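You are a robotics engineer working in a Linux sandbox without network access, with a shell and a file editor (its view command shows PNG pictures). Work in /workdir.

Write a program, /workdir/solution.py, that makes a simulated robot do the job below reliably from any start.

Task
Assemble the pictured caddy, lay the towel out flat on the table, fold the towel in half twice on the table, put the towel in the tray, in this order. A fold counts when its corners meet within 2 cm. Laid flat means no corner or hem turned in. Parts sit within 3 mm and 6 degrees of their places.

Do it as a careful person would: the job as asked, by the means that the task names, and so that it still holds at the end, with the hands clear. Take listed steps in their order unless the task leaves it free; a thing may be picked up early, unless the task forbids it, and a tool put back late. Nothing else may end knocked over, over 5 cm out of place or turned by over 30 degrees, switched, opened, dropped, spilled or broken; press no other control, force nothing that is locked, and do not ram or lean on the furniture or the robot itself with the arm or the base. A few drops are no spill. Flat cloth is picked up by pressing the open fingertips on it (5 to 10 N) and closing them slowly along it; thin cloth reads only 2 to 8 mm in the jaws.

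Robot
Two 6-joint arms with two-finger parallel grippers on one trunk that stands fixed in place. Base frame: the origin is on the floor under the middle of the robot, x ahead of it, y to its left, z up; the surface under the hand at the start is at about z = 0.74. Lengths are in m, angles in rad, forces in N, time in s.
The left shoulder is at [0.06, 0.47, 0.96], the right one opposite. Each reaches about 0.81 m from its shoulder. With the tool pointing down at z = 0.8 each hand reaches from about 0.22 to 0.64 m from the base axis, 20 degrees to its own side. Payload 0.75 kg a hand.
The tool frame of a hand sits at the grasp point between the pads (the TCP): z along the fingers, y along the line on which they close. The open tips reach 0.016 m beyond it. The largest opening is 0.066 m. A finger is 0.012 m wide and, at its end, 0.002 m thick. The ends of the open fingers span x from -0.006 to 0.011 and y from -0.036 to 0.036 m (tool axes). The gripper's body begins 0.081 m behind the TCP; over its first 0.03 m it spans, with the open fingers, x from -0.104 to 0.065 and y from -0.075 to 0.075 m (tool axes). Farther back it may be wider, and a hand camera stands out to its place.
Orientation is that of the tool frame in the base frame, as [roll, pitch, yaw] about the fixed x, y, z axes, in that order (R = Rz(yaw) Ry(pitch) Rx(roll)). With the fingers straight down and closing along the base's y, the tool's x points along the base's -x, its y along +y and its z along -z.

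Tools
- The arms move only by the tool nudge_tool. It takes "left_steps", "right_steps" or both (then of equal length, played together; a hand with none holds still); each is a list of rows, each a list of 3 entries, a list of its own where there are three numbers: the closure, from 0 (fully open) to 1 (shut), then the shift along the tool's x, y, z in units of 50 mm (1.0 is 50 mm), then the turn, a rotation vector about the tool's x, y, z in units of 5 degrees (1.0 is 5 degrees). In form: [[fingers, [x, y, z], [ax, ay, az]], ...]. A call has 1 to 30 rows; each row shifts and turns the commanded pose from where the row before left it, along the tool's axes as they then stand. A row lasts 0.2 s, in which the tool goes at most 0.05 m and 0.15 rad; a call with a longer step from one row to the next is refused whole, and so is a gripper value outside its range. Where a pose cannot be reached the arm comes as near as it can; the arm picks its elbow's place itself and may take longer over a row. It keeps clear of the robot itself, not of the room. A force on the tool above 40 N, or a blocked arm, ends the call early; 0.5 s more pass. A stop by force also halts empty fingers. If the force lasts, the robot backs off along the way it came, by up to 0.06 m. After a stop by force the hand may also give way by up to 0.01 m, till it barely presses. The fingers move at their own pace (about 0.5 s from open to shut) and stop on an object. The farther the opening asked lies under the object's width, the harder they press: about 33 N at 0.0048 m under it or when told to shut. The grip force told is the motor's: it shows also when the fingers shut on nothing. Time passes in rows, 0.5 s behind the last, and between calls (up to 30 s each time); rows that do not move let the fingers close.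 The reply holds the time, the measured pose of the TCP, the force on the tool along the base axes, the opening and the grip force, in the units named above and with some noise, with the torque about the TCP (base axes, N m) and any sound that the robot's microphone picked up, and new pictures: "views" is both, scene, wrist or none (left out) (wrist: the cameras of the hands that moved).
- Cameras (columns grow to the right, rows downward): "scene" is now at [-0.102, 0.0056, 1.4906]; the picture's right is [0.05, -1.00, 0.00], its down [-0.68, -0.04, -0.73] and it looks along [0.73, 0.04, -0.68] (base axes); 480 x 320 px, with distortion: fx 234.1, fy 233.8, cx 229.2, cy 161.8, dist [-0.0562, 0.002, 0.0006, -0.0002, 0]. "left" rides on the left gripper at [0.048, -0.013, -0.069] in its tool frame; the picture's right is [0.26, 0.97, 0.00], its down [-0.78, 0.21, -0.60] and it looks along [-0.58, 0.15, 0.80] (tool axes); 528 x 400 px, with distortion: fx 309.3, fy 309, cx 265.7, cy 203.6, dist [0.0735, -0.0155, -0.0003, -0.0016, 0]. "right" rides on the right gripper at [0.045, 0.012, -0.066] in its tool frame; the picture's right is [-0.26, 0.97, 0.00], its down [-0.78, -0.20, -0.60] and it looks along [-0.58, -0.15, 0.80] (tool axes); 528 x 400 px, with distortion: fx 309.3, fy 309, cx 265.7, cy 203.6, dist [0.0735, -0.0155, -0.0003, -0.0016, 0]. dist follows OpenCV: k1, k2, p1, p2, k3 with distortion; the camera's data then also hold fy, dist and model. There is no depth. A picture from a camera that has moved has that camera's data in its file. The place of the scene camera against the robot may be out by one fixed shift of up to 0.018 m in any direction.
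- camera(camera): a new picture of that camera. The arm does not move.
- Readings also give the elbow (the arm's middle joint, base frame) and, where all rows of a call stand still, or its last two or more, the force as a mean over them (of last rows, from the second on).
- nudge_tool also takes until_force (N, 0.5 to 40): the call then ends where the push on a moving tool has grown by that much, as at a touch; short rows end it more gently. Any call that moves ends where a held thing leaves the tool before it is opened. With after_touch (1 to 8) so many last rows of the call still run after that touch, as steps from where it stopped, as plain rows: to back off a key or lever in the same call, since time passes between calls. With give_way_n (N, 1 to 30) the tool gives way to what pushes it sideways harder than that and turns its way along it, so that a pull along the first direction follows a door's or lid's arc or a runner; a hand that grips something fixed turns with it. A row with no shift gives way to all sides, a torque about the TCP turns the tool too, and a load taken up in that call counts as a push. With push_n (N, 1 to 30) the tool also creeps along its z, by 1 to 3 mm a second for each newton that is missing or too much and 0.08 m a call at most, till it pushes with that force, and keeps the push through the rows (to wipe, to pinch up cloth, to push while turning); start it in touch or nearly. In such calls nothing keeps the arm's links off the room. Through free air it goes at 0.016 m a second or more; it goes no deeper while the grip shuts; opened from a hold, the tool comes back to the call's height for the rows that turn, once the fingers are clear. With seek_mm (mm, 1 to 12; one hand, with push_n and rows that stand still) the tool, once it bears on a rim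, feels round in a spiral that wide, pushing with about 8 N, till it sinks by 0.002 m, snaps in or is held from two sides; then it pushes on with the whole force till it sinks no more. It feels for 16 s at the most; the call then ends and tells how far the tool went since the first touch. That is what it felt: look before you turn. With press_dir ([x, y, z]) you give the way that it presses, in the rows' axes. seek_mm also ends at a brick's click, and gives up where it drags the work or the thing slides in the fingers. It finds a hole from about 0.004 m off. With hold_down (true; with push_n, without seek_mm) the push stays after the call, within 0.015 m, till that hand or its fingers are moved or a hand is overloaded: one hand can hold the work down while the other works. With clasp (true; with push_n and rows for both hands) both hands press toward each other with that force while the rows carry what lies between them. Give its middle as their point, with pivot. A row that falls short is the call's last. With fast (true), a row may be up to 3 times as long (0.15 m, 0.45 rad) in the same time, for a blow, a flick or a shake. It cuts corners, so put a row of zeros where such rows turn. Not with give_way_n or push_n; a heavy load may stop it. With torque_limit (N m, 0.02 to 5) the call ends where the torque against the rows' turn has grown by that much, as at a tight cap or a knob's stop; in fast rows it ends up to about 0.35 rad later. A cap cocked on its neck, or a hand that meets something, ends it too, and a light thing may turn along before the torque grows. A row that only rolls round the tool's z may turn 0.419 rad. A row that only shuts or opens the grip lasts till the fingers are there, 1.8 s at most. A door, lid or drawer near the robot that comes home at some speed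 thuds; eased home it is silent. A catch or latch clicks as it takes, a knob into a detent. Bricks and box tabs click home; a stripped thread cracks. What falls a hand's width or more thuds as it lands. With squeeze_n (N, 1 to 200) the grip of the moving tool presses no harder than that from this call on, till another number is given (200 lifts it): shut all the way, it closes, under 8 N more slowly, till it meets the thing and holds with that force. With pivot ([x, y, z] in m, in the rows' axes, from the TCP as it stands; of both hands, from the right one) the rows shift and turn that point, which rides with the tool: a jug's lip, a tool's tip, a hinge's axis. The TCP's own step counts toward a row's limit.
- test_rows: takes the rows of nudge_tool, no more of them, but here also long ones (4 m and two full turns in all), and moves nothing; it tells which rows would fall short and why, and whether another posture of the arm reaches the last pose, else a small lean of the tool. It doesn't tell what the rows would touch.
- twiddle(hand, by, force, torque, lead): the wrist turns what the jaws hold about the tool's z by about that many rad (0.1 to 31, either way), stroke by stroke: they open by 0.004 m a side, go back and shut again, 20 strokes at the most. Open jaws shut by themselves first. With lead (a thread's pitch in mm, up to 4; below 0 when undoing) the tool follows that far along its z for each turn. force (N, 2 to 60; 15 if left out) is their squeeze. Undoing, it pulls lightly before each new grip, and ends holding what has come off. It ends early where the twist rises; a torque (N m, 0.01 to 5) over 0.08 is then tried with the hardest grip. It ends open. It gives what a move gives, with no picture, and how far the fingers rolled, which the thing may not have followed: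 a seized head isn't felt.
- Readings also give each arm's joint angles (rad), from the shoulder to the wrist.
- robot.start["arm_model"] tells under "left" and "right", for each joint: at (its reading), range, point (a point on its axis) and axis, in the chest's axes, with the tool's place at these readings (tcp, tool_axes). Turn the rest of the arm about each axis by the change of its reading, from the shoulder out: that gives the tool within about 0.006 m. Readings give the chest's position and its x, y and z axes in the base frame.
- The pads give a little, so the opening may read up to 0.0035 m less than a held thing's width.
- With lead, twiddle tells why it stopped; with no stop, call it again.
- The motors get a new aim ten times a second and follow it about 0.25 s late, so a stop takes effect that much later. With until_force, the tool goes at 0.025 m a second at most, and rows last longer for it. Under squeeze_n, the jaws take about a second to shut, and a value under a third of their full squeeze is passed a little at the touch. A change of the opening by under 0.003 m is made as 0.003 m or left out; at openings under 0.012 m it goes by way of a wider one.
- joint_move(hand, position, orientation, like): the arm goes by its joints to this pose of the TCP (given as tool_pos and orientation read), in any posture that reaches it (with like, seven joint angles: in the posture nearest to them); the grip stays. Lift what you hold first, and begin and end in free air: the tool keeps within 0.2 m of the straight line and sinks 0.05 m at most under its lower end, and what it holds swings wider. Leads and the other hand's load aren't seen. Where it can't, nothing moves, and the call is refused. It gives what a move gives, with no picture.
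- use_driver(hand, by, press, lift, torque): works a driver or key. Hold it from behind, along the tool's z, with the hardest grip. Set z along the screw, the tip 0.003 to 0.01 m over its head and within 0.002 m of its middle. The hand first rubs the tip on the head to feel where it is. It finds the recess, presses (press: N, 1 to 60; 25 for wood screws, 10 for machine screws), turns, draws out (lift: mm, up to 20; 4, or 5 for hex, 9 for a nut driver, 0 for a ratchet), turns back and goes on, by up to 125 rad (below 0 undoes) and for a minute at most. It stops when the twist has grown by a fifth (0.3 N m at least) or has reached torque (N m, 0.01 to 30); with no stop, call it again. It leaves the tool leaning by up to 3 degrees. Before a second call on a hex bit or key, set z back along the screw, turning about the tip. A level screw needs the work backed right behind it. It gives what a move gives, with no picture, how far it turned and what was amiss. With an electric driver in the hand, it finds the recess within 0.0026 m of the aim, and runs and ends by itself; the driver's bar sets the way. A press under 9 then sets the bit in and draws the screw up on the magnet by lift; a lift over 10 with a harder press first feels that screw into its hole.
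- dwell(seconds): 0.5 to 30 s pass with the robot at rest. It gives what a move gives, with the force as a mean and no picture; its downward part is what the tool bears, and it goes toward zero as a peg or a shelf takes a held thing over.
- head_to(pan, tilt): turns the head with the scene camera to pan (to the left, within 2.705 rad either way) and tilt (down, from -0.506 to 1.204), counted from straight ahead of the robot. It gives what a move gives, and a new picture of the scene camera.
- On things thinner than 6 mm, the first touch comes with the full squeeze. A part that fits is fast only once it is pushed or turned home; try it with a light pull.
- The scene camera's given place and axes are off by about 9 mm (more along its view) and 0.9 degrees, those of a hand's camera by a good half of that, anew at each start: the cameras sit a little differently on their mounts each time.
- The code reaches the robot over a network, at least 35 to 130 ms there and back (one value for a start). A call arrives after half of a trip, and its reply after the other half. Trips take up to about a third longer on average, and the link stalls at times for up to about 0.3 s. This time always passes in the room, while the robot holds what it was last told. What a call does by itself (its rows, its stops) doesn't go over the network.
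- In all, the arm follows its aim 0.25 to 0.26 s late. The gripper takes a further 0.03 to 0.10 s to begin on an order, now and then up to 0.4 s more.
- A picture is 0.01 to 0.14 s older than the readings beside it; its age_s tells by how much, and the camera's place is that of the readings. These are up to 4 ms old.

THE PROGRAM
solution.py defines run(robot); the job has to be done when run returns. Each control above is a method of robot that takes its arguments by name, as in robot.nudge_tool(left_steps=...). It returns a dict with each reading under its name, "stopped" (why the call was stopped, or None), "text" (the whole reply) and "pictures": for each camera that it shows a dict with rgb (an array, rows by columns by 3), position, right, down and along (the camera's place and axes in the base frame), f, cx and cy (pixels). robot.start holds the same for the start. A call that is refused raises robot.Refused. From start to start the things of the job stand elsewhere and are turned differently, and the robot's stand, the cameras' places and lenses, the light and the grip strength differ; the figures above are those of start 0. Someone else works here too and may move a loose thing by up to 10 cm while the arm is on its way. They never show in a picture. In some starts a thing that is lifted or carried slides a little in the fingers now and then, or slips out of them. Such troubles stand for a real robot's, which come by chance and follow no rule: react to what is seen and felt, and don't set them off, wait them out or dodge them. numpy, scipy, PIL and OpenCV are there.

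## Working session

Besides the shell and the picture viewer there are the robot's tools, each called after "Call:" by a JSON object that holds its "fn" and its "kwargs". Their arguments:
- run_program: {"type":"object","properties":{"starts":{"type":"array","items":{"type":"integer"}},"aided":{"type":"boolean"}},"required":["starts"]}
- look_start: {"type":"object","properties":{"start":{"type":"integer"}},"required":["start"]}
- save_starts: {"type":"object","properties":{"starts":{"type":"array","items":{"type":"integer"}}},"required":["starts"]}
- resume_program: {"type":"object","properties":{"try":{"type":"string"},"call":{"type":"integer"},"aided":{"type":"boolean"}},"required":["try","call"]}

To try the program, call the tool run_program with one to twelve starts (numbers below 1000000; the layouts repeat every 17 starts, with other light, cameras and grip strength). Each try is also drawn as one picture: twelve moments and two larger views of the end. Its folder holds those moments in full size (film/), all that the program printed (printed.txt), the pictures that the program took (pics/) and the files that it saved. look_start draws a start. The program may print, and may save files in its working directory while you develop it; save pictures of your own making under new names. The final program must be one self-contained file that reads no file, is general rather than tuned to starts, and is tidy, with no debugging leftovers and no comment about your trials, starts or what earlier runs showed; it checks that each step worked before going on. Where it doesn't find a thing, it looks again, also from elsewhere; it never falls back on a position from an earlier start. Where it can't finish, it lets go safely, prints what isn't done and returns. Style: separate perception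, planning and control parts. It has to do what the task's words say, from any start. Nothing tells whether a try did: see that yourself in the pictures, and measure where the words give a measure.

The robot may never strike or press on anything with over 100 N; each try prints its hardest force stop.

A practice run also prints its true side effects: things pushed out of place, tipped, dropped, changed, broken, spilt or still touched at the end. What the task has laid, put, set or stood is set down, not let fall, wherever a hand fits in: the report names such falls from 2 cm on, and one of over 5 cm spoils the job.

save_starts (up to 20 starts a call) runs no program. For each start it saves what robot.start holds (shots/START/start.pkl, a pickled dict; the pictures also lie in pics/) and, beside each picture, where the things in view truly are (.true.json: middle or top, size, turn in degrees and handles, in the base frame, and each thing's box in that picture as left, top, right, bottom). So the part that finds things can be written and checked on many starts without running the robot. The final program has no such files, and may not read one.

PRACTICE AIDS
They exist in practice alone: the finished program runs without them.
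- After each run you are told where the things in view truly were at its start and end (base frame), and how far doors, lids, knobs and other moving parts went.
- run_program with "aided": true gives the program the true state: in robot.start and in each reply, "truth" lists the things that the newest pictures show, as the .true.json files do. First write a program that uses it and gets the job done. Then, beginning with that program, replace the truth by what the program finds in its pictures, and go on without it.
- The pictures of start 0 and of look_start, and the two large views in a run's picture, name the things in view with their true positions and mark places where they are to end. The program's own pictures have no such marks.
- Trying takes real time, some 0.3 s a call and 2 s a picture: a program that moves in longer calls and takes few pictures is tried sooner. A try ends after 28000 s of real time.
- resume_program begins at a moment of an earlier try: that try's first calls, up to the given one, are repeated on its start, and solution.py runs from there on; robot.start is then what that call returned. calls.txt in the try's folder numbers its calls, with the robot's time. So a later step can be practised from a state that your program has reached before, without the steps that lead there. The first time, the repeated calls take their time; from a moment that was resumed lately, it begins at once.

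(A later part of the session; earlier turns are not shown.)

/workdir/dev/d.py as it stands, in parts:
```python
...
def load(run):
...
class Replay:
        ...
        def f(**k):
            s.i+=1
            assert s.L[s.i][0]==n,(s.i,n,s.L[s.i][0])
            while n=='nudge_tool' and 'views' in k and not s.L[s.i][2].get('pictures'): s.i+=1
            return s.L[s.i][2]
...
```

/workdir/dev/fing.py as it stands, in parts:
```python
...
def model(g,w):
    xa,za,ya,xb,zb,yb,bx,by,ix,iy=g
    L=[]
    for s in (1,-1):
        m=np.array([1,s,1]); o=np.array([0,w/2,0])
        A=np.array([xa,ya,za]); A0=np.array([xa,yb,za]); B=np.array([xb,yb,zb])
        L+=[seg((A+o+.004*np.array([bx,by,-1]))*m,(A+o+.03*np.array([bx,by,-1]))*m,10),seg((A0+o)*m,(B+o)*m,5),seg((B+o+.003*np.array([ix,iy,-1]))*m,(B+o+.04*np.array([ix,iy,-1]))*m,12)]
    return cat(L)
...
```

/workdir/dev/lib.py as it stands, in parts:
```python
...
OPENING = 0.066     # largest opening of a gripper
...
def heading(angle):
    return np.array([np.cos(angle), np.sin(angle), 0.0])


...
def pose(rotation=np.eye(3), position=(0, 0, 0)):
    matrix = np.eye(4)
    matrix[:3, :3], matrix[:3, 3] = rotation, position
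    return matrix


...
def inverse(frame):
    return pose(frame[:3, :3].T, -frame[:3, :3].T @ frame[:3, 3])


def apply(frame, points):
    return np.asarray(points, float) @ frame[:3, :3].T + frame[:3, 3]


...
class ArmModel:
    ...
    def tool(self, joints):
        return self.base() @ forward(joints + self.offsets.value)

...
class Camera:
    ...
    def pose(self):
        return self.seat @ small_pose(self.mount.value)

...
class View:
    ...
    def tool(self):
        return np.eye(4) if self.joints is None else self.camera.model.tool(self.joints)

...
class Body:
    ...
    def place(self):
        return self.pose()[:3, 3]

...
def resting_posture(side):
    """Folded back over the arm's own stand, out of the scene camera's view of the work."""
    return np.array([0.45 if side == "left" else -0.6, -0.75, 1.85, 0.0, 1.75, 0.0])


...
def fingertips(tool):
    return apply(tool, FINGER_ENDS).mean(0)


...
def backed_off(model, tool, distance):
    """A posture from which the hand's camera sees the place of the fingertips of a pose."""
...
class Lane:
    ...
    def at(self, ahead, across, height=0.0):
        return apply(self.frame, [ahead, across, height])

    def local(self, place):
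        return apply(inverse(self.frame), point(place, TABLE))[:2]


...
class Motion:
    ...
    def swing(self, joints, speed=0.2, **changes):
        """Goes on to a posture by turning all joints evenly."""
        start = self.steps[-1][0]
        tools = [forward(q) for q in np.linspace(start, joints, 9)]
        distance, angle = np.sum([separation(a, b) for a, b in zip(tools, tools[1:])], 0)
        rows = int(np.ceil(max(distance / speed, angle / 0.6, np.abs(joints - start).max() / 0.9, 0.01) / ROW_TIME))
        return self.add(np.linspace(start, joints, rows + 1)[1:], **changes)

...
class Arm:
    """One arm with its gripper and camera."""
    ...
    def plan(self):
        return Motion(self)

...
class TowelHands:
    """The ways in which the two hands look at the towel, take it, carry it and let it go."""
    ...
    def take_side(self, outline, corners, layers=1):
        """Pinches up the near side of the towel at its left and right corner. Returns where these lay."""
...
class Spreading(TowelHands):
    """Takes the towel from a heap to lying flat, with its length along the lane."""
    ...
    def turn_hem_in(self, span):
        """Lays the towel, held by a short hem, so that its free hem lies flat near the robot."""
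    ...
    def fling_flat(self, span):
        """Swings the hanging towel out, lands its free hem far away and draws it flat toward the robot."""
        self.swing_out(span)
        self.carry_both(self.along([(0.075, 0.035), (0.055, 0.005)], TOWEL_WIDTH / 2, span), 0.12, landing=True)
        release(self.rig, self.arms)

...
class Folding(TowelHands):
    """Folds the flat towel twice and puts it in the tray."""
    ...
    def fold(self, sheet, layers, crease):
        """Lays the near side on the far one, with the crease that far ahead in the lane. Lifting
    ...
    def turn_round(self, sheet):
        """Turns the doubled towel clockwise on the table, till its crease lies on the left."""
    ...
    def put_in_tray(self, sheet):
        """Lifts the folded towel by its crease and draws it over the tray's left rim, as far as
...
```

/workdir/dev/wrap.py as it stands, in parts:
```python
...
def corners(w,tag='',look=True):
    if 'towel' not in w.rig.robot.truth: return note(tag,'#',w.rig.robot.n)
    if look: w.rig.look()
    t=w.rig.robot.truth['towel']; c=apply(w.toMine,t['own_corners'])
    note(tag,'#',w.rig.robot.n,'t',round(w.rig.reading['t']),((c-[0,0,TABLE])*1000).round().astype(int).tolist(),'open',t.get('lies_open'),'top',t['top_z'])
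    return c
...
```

```bash
cd /workdir; for f in dev/build.py dev/wrap.py dev/tw.py dev/ex.py dev/exp/w2.py dev/fake.py dev/d.py dev/n.sh dev/sc.py dev/t10.py dev/t7.py; do echo "#### $f"; cat $f; done
```

```text
#### dev/build.py
# build.py final  -> solution.py from src/ ; build.py NAME -> library + dev/exp/NAME.py (dev wrapper)
import sys,glob
src=[open(f).read().strip('\n') for f in sorted(glob.glob('/workdir/src/*.py'))]
lib='\n\n\n'.join(src)+'\n'
open('/workdir/dev/lib.py','w').write(lib)
if len(sys.argv)>1:
    if sys.argv[1]=='final': open('/workdir/solution.py','w').write(lib)
    else:
        open('/workdir/solution.py','w').write(lib+'\n\n'+open('/workdir/dev/wrap.py').read()+'\n'+open('/workdir/dev/tw.py').read()+'\n'+open('/workdir/dev/ex.py').read()+'\n'+open(f'/workdir/dev/exp/{sys.argv[1]}.py').read())
#### dev/wrap.py
import pickle, time, traceback, os
np.set_printoptions(precision=4,suppress=True,linewidth=200)
def note(*a):
    with open('notes.txt','a') as f: print(*a,file=f)
class Log:
    def __init__(s,robot):
        s.r=robot; s.Refused=robot.Refused; s.start=robot.start; s.n=0; s.truth={}; s.f=open('log.pkl','wb'); s.put('start',{},robot.start)
    def put(s,n,k,r):
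        pickle.dump((n,k,r),s.f); s.f.flush()
        for t in r.get('truth',[]): s.truth[t['name']]=t
    def __getattr__(s,n):
        def f(**k):
            t=time.time(); r=getattr(s.r,n)(**k); r['wall']=time.time()-t; s.n+=1; s.put(n,k,r)
            if r.get('stopped'): note('  stop #',s.n,r['stopped'][:70])
            return r
        return f
def guarded(fn):
    def run(robot):
        cv2.setNumThreads(1); t=time.time()
        try: fn(Log(robot))
        except Exception as e: note(traceback.format_exc()); print('EXC',repr(e)[:100])
        note('wall',round(time.time()-t),'cpu',round(time.process_time()))
    return run
def unknowns_of(rig): return rig.left.model.unknowns+rig.right.model.unknowns+[rig.camera.mount]
def save_state(w,key):
    rig=w.rig; pickle.dump(([u.value for u in unknowns_of(rig)],[b.pose() for b in (w.tray,w.near_edge,w.left_edge)],w.toMine,rig.camera.seat,rig.camera.wood),open(key,'wb'))
def load_state(w,key):
    rig=w.rig; vals,poses,w.toMine,rig.camera.seat,rig.camera.wood=pickle.load(open(key,'rb'))
    for u,v in zip(unknowns_of(rig),vals): u.value[:]=v
    w.tray,w.near_edge,w.left_edge=[Body(s,p) for s,p in zip((TRAY,TABLE_EDGE,TABLE_EDGE),poses)]
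def setup(robot,fresh=False):
    global W
    num=os.getcwd().split('start')[-1]; key='/workdir/dev/cache/h%s.pkl'%num; k0='/workdir/dev/cache/start_%s.pkl'%num; now=robot.start
    if now['t']>0: robot.start=pickle.load(open(k0,'rb'))
    else: pickle.dump(now,open(k0,'wb'))
    rig=Rig(robot); W=w=Workplace(rig); rig.reading.update(now); w.number=int(num)
    for a in (rig.left,rig.right): a.opening=0. if a.read('gripper_force')>3 or a.width<.001 else min(a.width+.0003,OPENING)
    if os.path.exists(key) and not fresh:
        if now['t']==0: rig.aim_head(); w.rest(rig.left,rig.right)
        load_state(w,key)
    else:
        w.calibrate(); note('cal',[round(b.support,2) for b in (w.tray,w.near_edge,w.left_edge)])
        R=rot_z(w.near_edge.yaw-np.pi); w.toMine=np.eye(4); t=robot.truth.get('tray') or robot.truth.get('towel tray')
        if t: w.toMine=pose(R,w.tray.place-R@point(t.get('centre') or t['top'],TABLE))
        save_state(w,key)
    return rig,w
def corners(w,tag='',look=True):
    if 'towel' not in w.rig.robot.truth: return note(tag,'#',w.rig.robot.n)
    if look: w.rig.look()
    t=w.rig.robot.truth['towel']; c=apply(w.toMine,t['own_corners'])
    note(tag,'#',w.rig.robot.n,'t',round(w.rig.reading['t']),((c-[0,0,TABLE])*1000).round().astype(int).tolist(),'open',t.get('lies_open'),'top',t['top_z'])
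    return c
def after(owner,name,fn):
    old=owner[name] if isinstance(owner,dict) else getattr(owner,name)
    def new(*a,**k):
        r=old(*a,**k); fn(r,*a,**k); return r
    if isinstance(owner,dict): owner[name]=new
    else: setattr(owner,name,new)
mm=lambda x:np.round(np.array(x)*1000).astype(int).tolist()
#### dev/tw.py
def truec(): return apply(W.toMine,W.rig.robot.truth['towel']['own_corners']) if 'towel' in W.rig.robot.truth else np.zeros((4,3))
def _pinched(r,rig,poses,op):
    rig.look(); c=truec()
    for a,T in poses.items():
        d=c-a.tips; k=np.linalg.norm(d,axis=1).argmin()
        note('  pinch #',rig.robot.n,a.side[0],'at',mm(fingertips(T)[:2]),'axis',round(np.degrees(bearing(T[:3,1]))),'lean',round(np.degrees(np.arccos(-T[2,2]))),'w',a.width,'corner',k,mm(d[k]))
after(globals(),'pinch',_pinched)
after(Sheet,'__init__',lambda r,s,o:o.area>.035 and note('  sheet',mm(s.sides),'yaw',round(np.degrees(s.yaw)),'flaw',mm(s.flaw),'blunt',mm([t.bluntness for t in s.tips]),'ang',[round(np.degrees(t.angle)) for t in s.tips],'area',round(o.area/TOWEL_LENGTH/TOWEL_WIDTH,2)))
after(globals(),'uppermost_peak',lambda r,*a:note('  left peak on top #',W.rig.robot.n,r))
after(TowelHands,'survey',lambda r,s:corners(W,'survey',False))
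after(Spreading,'trail',lambda r,s:(corners(W,'trail',False),note('  tail',mm(s.lane.local(r[0].place)),'dist',mm(length(r[0].place-s.left.tips[:2])),'angle',round(np.degrees(r[0].angle)))))
after(Spreading,'lay_diagonal',lambda r,s:corners(W,'diagonal',False))
after(Spreading,'free_corner',lambda r,s,o:note('  free',mm(r[0].place),round(np.degrees(r[0].angle)),round(r[0].roughness*1000,1)))
def report(f): note('RETRY #',W.rig.robot.n,f,'<-',' '.join(x.name for x in traceback.extract_tb(f.__traceback__) if x.name!='new'))
#### dev/ex.py
def tc(w): w.rig.look(); return apply(w.toMine,w.rig.robot.truth['towel']['own_corners'])
def slide(rig,moves,z,press=0,speed=.04):
    ms=[]; P={}
    for a,(p,q,ax) in moves.items():
        P[a]=T=pinch_pose(a.model,[(cost,p,way) for cost,way in swerves(ax,1.2)],TABLE+z)
        ms.append(a.plan().goto(shifted(T,.04*UP),opening=0.0).line(T,.05).wait(1,press=press).wait(1))
    rig.play(*ms)
    note('   down',[(mm(a.tips-[0,0,TABLE]),float(a.read('mean force')[2])) for a in moves])
    rig.play(*[a.plan().line(shifted(P[a],point(q-p,0)),speed) for a,(p,q,ax) in moves.items()])
    note('   end',[(mm(a.tips-[0,0,TABLE]),float(a.read('ft_force')[2])) for a in moves])
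    rig.play(*[a.plan().wait(1,press=0).shift(.06*UP,opening=.03) for a in moves])
def peek(a,target,off,roll=None):
    for r in ([roll] if roll is not None else [0,.5,-.5,1,-1,1.5,-1.5,2,-2]):
        T=gaze(a.camera.pose(),target+off,target,r)
        if comfortable(a.model.solve(T)): return a.rig.play(a.plan().goto(T,opening=a.opening and OPENING),look=True)[0]
    note('no peek')
#### dev/exp/w2.py
ROUNDS=5
def _noted(s,*v):
    c=truec(); out=[]
    for a in s.arms:
        k=np.linalg.norm(c-a.tips,axis=1).argmin(); out.append(mm(c[k]-a.tips))
    note('  standing/insets/moved #',s.rig.robot.n,[mm(x) for x in v],'true',out,mm(c[:,:2]))
Folding.noted=_noted
_fc=Folding.far_corners
def far_corners(s,views,guesses):
    c=tc(W); lying=c[c[:,2]<TABLE+.035]; tr=np.array([lying[np.linalg.norm(lying-g,axis=1).argmin(),:2] for g in guesses])
    try: r=_fc(s,views,guesses); note('  far #',s.rig.robot.n,'err',mm(r-tr),'guess err',mm(np.array(guesses)[:,:2]-tr))
    except Failure as f: note('  far #',s.rig.robot.n,f,'guess err',mm(np.array(guesses)[:,:2]-tr))
    return tr
Folding.far_corners=far_corners
_so=Spreading.swing_out; first=[True]
def swing_out(s,span):
    for V in ([(3,3,0),(2,2,1),(2,3,1),(3,2,2),(3,3,2)] if first[0] else [])+[(3,3,1)]:
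        if V[2]==0: V=(3,2,1)
        _so(s,span,V); c=tc(W); far=c[np.argsort(c[:,0])[2:]]; far=far[np.argsort(-far[:,1])]
        note('  swing #',s.rig.robot.n,V,[mm([*s.lane.local(p),p[2]-TABLE]) for p in far],'open',s.rig.robot.truth['towel']['lies_open'])
    first[0]=False
Spreading.swing_out=swing_out
@guarded
def run(robot):
    rig,w=setup(robot); S=Spreading(w); F=Folding(w); note('lane',mm(S.lane.frame[:2,3]),'far',S.farthest(.02,HANG+.04))
    sheet=S.lay_flat(); note('FLAT')
    F.fold(sheet,1,.035); sheet=Sheet(F.survey()); note('HALF')
    F.turn_round(sheet); sheet=Sheet(F.survey()); note('TURNED')
    F.fold(sheet,2,.06); sheet=Sheet(F.survey()); note('QUARTER')
    F.put_in_tray(sheet); w.rest(rig.left,rig.right); corners(w,'tray')
#### dev/fake.py
# kinematic dry run: a robot that reaches every command exactly, to test planning code without the simulator
from d import *
OLD=Arm.joints,Arm.width
def dry(run,call=None):
    Arm.joints,Arm.width=OLD
    rig,V,T=load(run); w=rig.w; J={a:a.joints for a in (rig.left,rig.right)}
    Arm.joints=property(lambda s:J[s]); Arm.width=property(lambda s:.002 if s.opening==0 else s.opening)
    def play(*ms,look=False,**o):
        for m in ms:
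            Q=np.array([s[0] for s in m.steps]); jump=np.abs(np.diff(Q,axis=0)).max()
            if jump>.3: print('   jump',m.arm.side,round(jump,2),(i:=np.abs(np.diff(Q,axis=0)).max(1).argmax()),len(Q),Q[i].round(2),Q[i+1].round(2),fingertips(m.arm.model.tool(Q[i])))
            J[m.arm],m.arm.opening,m.arm.press=m.steps[-1]
        rig.time+=max(len(m.steps) for m in ms)*.2+1
    def grip(arms,op,rows,**o):
        for a in arms: a.opening=op
    rig.play=play; rig.grip=grip; rig.time=0; rig.J=J
    return rig,w
if __name__=='__main__':
    import lib
    lib.bear_down=lambda *a:None
    for run in ('013_start0','013_start1','013_start3','013_start4','013_start8'):
        rig,w=dry(run); j=TowelJob(w); j.lay_out(); L,R=rig.left,rig.right; print(run)
        def take(d,axis,wd,layers=1):
            pinch(rig,{a:pinch_pose(a.model,[(c,p[:2],way) for c,way in swerves(axis[a] if isinstance(axis,dict) else axis,wd)],TABLE,TILTS[layers]) for a,p in d.items()},.04) if not [rig.play(a.plan().goto(pinch_pose(a.model,[(c,p[:2],way) for c,way in swerves(axis,wd)])@pose(position=(.02,0,-.12)))) for a,p in d.items()] is None else 0
        def step(name,f):
            try: f(); print('  ',name,'ok',round(rig.time))
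            except Failure as e: print('  ',name,'FAIL',e)
            except StopIteration: print('  ',name,'ok',round(rig.time))
        def halt(): raise StopIteration
        j.outline=halt; w.rest(L,R)
        step('A',lambda:take({L:j.at(.28,.2)},-1.6,1.5)); step('trail',j.trail); step('C',lambda:take({R:j.at(.12,-.17)},.25,1.5)); step('diag',j.lay_diagonal)
        step('diag2',lambda:carry(rig,j.abreast([(0.28, 0.31), (0.29, 0.28), (0.21, 0.21), (0.07, 0.09)],.49))); step('diag3',lambda:carry(rig,j.abreast([(0.07, 0.28), (0.16, 0.21), (0.3, 0.09)],.49)))
        step('rel',lambda:release(rig,[L])); step('B',lambda:take({L:j.at(.1,.08)},-.1,1.5)); step('hem',lambda:j.turn_hem_in(.4)); w.rest(L,R)
        step('N',lambda:take({L:j.at(.1,.21),R:j.at(.1,-.21)},0,.6)); step('flat',j.draw_flat); print('    near',j.local(L.tips).round(3)); w.rest(L,R)
        class S: pass
        s=S(); s.yaw=0; s.corners=np.array([j.at(*p)[:2] for p in ((.03,.228),(.03,-.228),(.35,-.228),(.35,.228))]); s.tips=[0,0]
        j.take_corners=lambda t,ax:take({L:j.at(.045,.21),R:j.at(.045,-.21)},0,.6)
        class O:
            def edge(s,m,o,h): return (j.at(.22,0)[:2],np.array([0,1.])) if abs(o)<.5 else (m,np.array([1.,0]))
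        j.outline=O; step('fold1',lambda:j.fold_lengthwise(s)); w.rest(L,R)
        s.corners=np.array([j.at(*p)[:2] for p in ((.055,.228),(.055,-.228),(.22,-.228),(.22,.228))])
        j.take_end=lambda a,p,ax,n:take({a:p+.014*heading(ax)[:2]},ax,.5,n)
        step('fold2',lambda:j.fold_across(s)); w.rest(L,R); step('tray',lambda:j.put_in_tray(s))
#### dev/d.py
from lib import *
import pickle,glob,json,time,os,sys
from mont import mont
np.set_printoptions(precision=3,suppress=True,linewidth=200)
def readlog(run):
    p=glob.glob(f'/workdir/runs/{run}*/log.pkl') if not os.path.isdir(f'/workdir/runs/{run}') else [f'/workdir/runs/{run}/log.pkl']
    f=open(p[0],'rb'); L=[]
    while True:
        try: L.append(pickle.load(f))
        except Exception: break
    return L[0] if isinstance(L[0],list) else L
class Rb: pass
def load(run):
    L=readlog(run); r=Rb(); r.start=L[0][2]; num=glob.glob(f'/workdir/runs/{run}*')[0].split('start')[-1]; k0=f'/workdir/dev/cache/start_{num}.pkl'
    if r.start['t']>0: r.start=pickle.load(open(k0 if os.path.exists(k0) else f'/workdir/shots/{num}/start.pkl','rb'))
    rig=Rig(r); w=rig.w=Workplace(rig)
    if os.path.exists(f'/workdir/dev/cache/h{num}.pkl') and int(run[:3])>19:
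        vals,poses,w.toMine,rig.camera.seat,rig.camera.wood=pickle.load(open(f'/workdir/dev/cache/h{num}.pkl','rb'))
    else: vals,poses,w.toMine=pickle.load(open(f'/workdir/dev/cache/{num}.pkl','rb'))
    for u,v in zip(rig.left.model.unknowns+rig.right.model.unknowns+[rig.camera.mount],vals): u.value[:]=v
    w.tray,w.near_edge,w.left_edge=[Body(s,p) for s,p in zip((TRAY,TABLE_EDGE,TABLE_EDGE),poses)]
    V={'scene':[],'left':[],'right':[]}; T={}
    for i,(n,k,rep) in enumerate(L):
        rig.reading.update(rep); T={**T,**{t['name']:t for t in rep.get('truth',[])}}
        for c,p in rep.get('pictures',{}).items():
            v=View(rig.camera,p) if c=='scene' else getattr(rig,c).view(p); v.call=i; v.truth=T; V[c].append(v)
    return rig,V,T
def bgr(v,sc=1,mask=False):
    im=np.ascontiguousarray(v.rgb[...,::-1]).copy()
    if mask: im[~v.clear]=im[~v.clear]//2+np.uint8([70,0,0])
    return cv2.resize(im,None,fx=sc,fy=sc,interpolation=cv2.INTER_CUBIC)
def dots(im,uv,col=(0,0,255),sc=1,r=1.):
    for u in uv:
        if abs(u).max()<3000: cv2.circle(im,tuple(np.round(((u+.5)*sc-.5)*16).astype(int)),int(r*16),col,-1,cv2.LINE_AA,4)
    return im
def show(v,matches,sc=1,mask=True):
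    im=bgr(v,sc,mask)
    for e in matches:
        if e.view is v and len(e.points):
            ok=(abs(e.residuals())<1.3)&(e.weights>0); uv=v.camera.project(apply(e.relative(),e.points))
            dots(im,uv[ok],(0,200,0),sc); dots(im,uv[~ok],(0,0,255),sc)
    return im
def tpose(t,off=0):
    return pose(rot_z(np.radians(t['yaw'])+off),point(t['centre'],t['foot_top_z'][0]))
def crop(v,P,half,sc):
    u=v.project(np.array(P,float)); M=np.float32([[sc,0,(half-u[0]+.5)*sc-.5],[0,sc,(half-u[1]+.5)*sc-.5]])
    return cv2.warpAffine(bgr(v),M,(int(2*half*sc),)*2,flags=cv2.INTER_CUBIC),lambda uv:uv@M[:,:2].T+M[:,2]
def bestviews(views,P,n,r=.03):
    sc=[]
    for v in views:
        uv=v.project(np.array(P)+circle(r,0)); sc.append(lookup(v.clear,uv).mean()**4/length(v.eye()-P))
    return [views[i] for i in np.argsort(sc)[::-1][:n]]
class Replay:
    class Refused(Exception): pass
    def __init__(s,run): s.L=readlog(run); s.start=s.L[0][2]; s.i=0; s.n=0; s.truth={t['name']:t for r in s.L for t in r[2].get('truth',[])}
    def __getattr__(s,n):
        def f(**k):
            s.i+=1
            assert s.L[s.i][0]==n,(s.i,n,s.L[s.i][0])
            while n=='nudge_tool' and 'views' in k and not s.L[s.i][2].get('pictures'): s.i+=1
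            return s.L[s.i][2]
        return f

def topview(views,chart,z=.742):
    return np.uint8(np.dstack([chart.merge(views,[v.smooth[...,c] for v in views],z)[0] for c in (2,1,0)]))
def flip(im): return np.ascontiguousarray(im[::-1,::-1])
def drawtips(o,views,sc=1,truth=None,tips=None):
    im=cv2.resize(topview(views,o.chart),None,fx=sc,fy=sc); c=o.chart.cells
    dots(im,c(o.contour[o.sure])[::3],(0,255,0),sc,.6); dots(im,c(o.contour[~o.sure])[::3],(255,0,0),sc,.6)
    for t in (o.tips() if tips is None else tips): dots(im,c([t.inside(d) for d in (0,.004,.008,.012)]),(0,0,0),sc,1.5)
    if truth is not None: dots(im,c(truth),(255,0,255),sc,2)
    return flip(im)
def tile(ims,cols,name='a'):
    H=max(i.shape[0] for i in ims); W=max(i.shape[1] for i in ims); ims=[np.pad(i,((0,H-i.shape[0]+2),(0,W-i.shape[1]+2),(0,0))) for i in ims]
    ims+=[0*ims[0]]*(-len(ims)%cols); cv2.imwrite(f'/workdir/view/{name}.png',np.vstack([np.hstack(ims[i:i+cols]) for i in range(0,len(ims),cols)]))
#### dev/n.sh
#!/bin/bash
# n.sh RUN [grep pattern]: compact notes
for d in /workdir/runs/$1*; do echo "== $(basename $d)"; grep -v -E '^(Traceback|  File|    |$)' $d/notes.txt | grep -E "${2:-.}" | sed -e 's/0\././g; s/, /,/g; s/corners//; s/  */ /g' | cut -c1-${3:-170}; done
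#### dev/sc.py
# sc.py RUN tags... : scene pictures at the notes' tags, one row per start
from d import *
import re
run=sys.argv[1]; tags=sys.argv[2:]; ims=[]
for dd in sorted(glob.glob(f'/workdir/runs/{run}*')):
    n=os.path.basename(dd); L=readlog(n); N=open(dd+'/notes.txt').read()
    for tg in tags:
        tg,_,k=tg.partition(':'); m=re.findall(rf'^{tg} # (\d+)',N,re.M); k=int(k or -1)
        if len(m)>max(k,0):
            im=np.ascontiguousarray(L[int(m[k])][2]['pictures']['scene']['rgb'][60:290,30:310,::-1]); cv2.putText(im,n.split('start')[1]+' '+tg,(2,12),0,.45,(255,0,255))
        else: im=np.zeros((230,280,3),np.uint8)
        ims.append(im)
tile(ims,len(tags))
#### dev/t10.py
# t10.py RUN from to [scale] [cols]: hand pictures (turned upright) between calls
from d import *
L=readlog(sys.argv[1]); ims=[]; sc=float(sys.argv[4]) if len(sys.argv)>4 else .8
for i in range(int(sys.argv[2]),min(len(L),int(sys.argv[3])+1)):
    for c,p in L[i][2].get('pictures',{}).items():
        if c!='scene':
            im=cv2.resize(np.ascontiguousarray(p['rgb'][...,::-1]),None,fx=sc,fy=sc,interpolation=cv2.INTER_AREA); cv2.putText(im,f'{i} {c}',(2,12),0,.45,(255,0,255)); ims.append(im)
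tile(ims,int(sys.argv[5]) if len(sys.argv)>5 else 4)
#### dev/t7.py
from d import *
L=readlog(sys.argv[1])
for i,(n,k,r) in enumerate(L):
    if i<int(sys.argv[2]) or i>int(sys.argv[3]): continue
    print(i,n,{a:(len(b) if isinstance(b,list) else b) for a,b in k.items()}); print('   ',r['text'][:int(sys.argv[4]) if len(sys.argv)>4 else 900].replace('\n',' | '))
```

```bash
cd /workdir/dev; cat > fake.py <<'EOF'
# kinematic dry run: a robot that reaches every command exactly, to test planning code without the simulator
from d import *
import lib
OLD=Arm.joints,Arm.width,Arm.read
def dry(run,call=None):
    Arm.joints,Arm.width,Arm.read=OLD
    rig,V,T=load(run); w=rig.w; J={a:resting_posture(a.side) for a in (rig.left,rig.right)}
    Arm.joints=property(lambda s:J[s]); Arm.width=property(lambda s:.002 if s.opening==0 else s.opening); Arm.read=lambda s,n:np.array([0,0,20.])
    def play(*ms,look=False,**o):
        for m in ms:
            Q=np.array([s[0] for s in m.steps]); jump=np.abs(np.diff(Q,axis=0)).max()
            if jump>(.6 if o.get('fast') else .3): print('   jump',m.arm.side,round(jump,2),(i:=np.abs(np.diff(Q,axis=0)).max(1).argmax()),len(Q),Q[i].round(2),Q[i+1].round(2),fingertips(m.arm.model.tool(Q[i])))
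            J[m.arm],m.arm.opening,m.arm.press=m.steps[-1]
        rig.time+=max(len(m.steps) for m in ms)*.2+1
        return [None]*len(ms)
    def grip(arms,op,rows,**o):
        for a in arms: a.opening=op
    rig.play=play; rig.grip=grip; rig.time=0; rig.J=J; rig.look=lambda:None
    return rig,w
class Rect:
    "stands for an outline: a rectangle"
    def __init__(s,c): s.c=np.array(c)[:,:2]; s.poly=np.float32(s.c*1000)
    def border(s,inner,inward):
        P=inner[:2]+np.arange(.02,-.07,-.001)[:,None]*heading(inward)[:2]; k=[i for i,p in enumerate(P) if cv2.pointPolygonTest(s.poly,tuple(p*1000),False)>0]
        return P[k[-1]] if k else inner[:2]
    def corner(s,near,*a): return s.c[np.linalg.norm(s.c-near[:2],axis=1).argmin()]
    def edge(s,m,o,*a): return m[:2],heading(o+np.pi/2)[:2]
def sheet(lane,a0,a1,c0,c1):
    class S: pass
    s=S(); s.corners=np.array([lane.at(*p)[:2] for p in ((a0,c1),(a0,c0),(a1,c0),(a1,c1))]); s.yaw=lane.yaw; s.sides=np.array([c1-c0,a1-a0]*2); s.outline=Rect(s.corners); return s
if __name__=='__main__':
    for n in (sys.argv[1:] or (0,1,2,3,4,5,8,16)):
        rig,w=dry(f'020_start{n}'); S=Spreading(w); F=Folding(w); L,R=rig.left,rig.right; lane=S.lane; print('==',n,'lane',lane.frame[:2,3],round(lane.width,3),'tray',w.tray.place[:2],round(np.degrees(w.tray.yaw)))
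        cur=[None]
        def closely(s,poses):
            rig.play(*[a.plan().swing(backed_off(a.model,T,.12),.25,opening=OPENING) for a,T in poses.items()]); return [cur[0]]*len(poses)
        TowelHands.look_closely=closely; Folding.far_corners=lambda s,v,g:np.array(g)[:,:2]; Folding.outline=lambda s:cur[0]
        def step(name,f):
            try: f(); print('  ',name,'ok',round(rig.time),[(lane.local(a.tips).round(3).tolist(),round(np.degrees(np.arccos(-a.tool[2,2])))) for a in (L,R)])
            except Failure as e: print('  ',name,'FAIL',e)
        def rest():
            w.rest(L,R); L.opening=R.opening=OPENING
        s=sheet(lane,.06,.3,0,.33); cur[0]=s.outline
        step('side',lambda:S.take_side(s.outline,s.corners[:2])); step('hem',lambda:S.turn_hem_in(.275)); rest()
        S.take_side(s.outline,s.corners[:2]); step('fling',lambda:S.fling_flat(.293)); rest()
        s=sheet(lane,.035,.5,0,.33); cur[0]=s.outline; step('fold1',lambda:F.fold(s,1,.035)); rest()
        s=sheet(lane,.035,.265,0,.33); step('turn',lambda:F.turn_round(s)); rest()
        s=sheet(lane,.045,.375,.01,.24); cur[0]=s.outline; step('fold2',lambda:F.fold(s,2,.06)); rest()
        s=sheet(lane,.06,.222,0,.23); cur[0]=s.outline; step('tray',lambda:F.put_in_tray(s)); print('     in tray',[apply(inverse(w.tray.pose()),a.tips).round(3) for a in (L,R)]); rest()
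EOF
python build.py w2; time python fake.py
```

```text
== 0 lane [ 0.241 -0.006] 0.49 tray [ 0.469 -0.197] -6
   side ok 10 [([0.075, 0.313], 1), ([0.074, 0.017], 1)]
   hem ok 22 [([0.3, 0.302], 0), ([0.3, 0.028], 31)]
   fling ok 50 [([0.055, 0.312], 0), ([0.055, 0.019], 0)]
   fold1 ok 77 [([0.264, 0.312], 0), ([0.265, 0.018], 34)]
   turn ok 99 [([0.35, 0.185], 7), ([0.07, 0.065], 2)]
   fold2 ok 126 [([0.22, 0.222], 22), ([0.22, 0.028], 25)]
   jump left 0.39 0 22 [-0.6   0.36  2.32 -1.33  0.35  2.41] [-0.6   0.27  2.29 -0.99  0.4   2.02] [0.321 0.206 0.759]
   tray ok 151 [([0.124, -0.157], 41), ([0.317, -0.177], 13)]
     in tray [array([-0.107,  0.023,  0.082]), array([0.087, 0.023, 0.082])]
== 1 lane [0.294 0.04 ] 0.497 tray [ 0.541 -0.144] 13
   side ok 10 [([0.075, 0.313], 1), ([0.074, 0.017], 12)]
   hem ok 22 [([0.28, 0.302], 0), ([0.28, 0.027], 48)]
   fling ok 50 [([0.055, 0.311], 0), ([0.055, 0.018], 11)]
   fold1 FAIL the right arm cannot reach [0.56 0.06 0.75]
   turn ok 95 [([0.35, 0.185], 16), ([0.07, 0.065], 21)]
   fold2 ok 122 [([0.219, 0.222], 22), ([0.22, 0.028], 45)]
   tray FAIL the right arm cannot reach [0.58 0.04 0.94]
     in tray [array([-0.074,  0.423,  0.018]), array([-0.119,  0.232,  0.018])]
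== 2 lane [ 0.243 -0.005] 0.49 tray [ 0.423 -0.187] 1
   side ok 10 [([0.075, 0.313], 1), ([0.074, 0.017], 1)]
   hem ok 22 [([0.3, 0.303], 0), ([0.3, 0.027], 33)]
   fling ok 51 [([0.055, 0.312], 0), ([0.055, 0.018], 0)]
   fold1 ok 79 [([0.265, 0.312], 0), ([0.266, 0.018], 37)]
   turn ok 101 [([0.35, 0.185], 7), ([0.07, 0.065], 5)]
   fold2 ok 128 [([0.22, 0.222], 22), ([0.22, 0.028], 28)]
   jump left 0.39 0 22 [-0.62  0.35  2.33 -1.26  0.32  2.32] [-0.62  0.26  2.3  -0.92  0.37  1.93] [0.321 0.208 0.759]
   tray ok 155 [([0.072, -0.171], 41), ([0.266, -0.17], 16)]
     in tray [array([-0.107,  0.013,  0.082]), array([0.087, 0.013, 0.082])]
== 3 lane [0.247 0.105] 0.483 tray [ 0.471 -0.082] -16
   side ok 10 [([0.074, 0.313], 1), ([0.075, 0.017], 23)]
   hem ok 22 [([0.25, 0.303], 0), ([0.25, 0.027], 49)]/workdir/dev/fake.py:39: RuntimeWarning: invalid value encountered in arccos
  try: f(); print('  ',name,'ok',round(rig.time),[(lane.local(a.tips).round(3).tolist(),round(np.degrees(np.arccos(-a.tool[2,2])))) for a in (L,R)])
Traceback (most recent call last):
  File "/workdir/dev/fake.py", line 45, in <module>
    S.take_side(s.outline,s.corners[:2]); step('fling',lambda:S.fling_flat(.293)); rest()
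                                          ~~~~^^^^^^^^^^^^^^^^^^^^^^^^^^^^^^^^^^^
  File "/workdir/dev/fake.py", line 39, in step
    try: f(); print('  ',name,'ok',round(rig.time),[(lane.local(a.tips).round(3).tolist(),round(np.degrees(np.arccos(-a.tool[2,2])))) for a in (L,R)])
                                                                                          ~~~~~^^^^^^^^^^^^^^^^^^^^^^^^^^^^^^^^^^^^^
ValueError: cannot convert float NaN to integer

real	0m7.421s
user	0m6.753s
sys	0m0.767s
```

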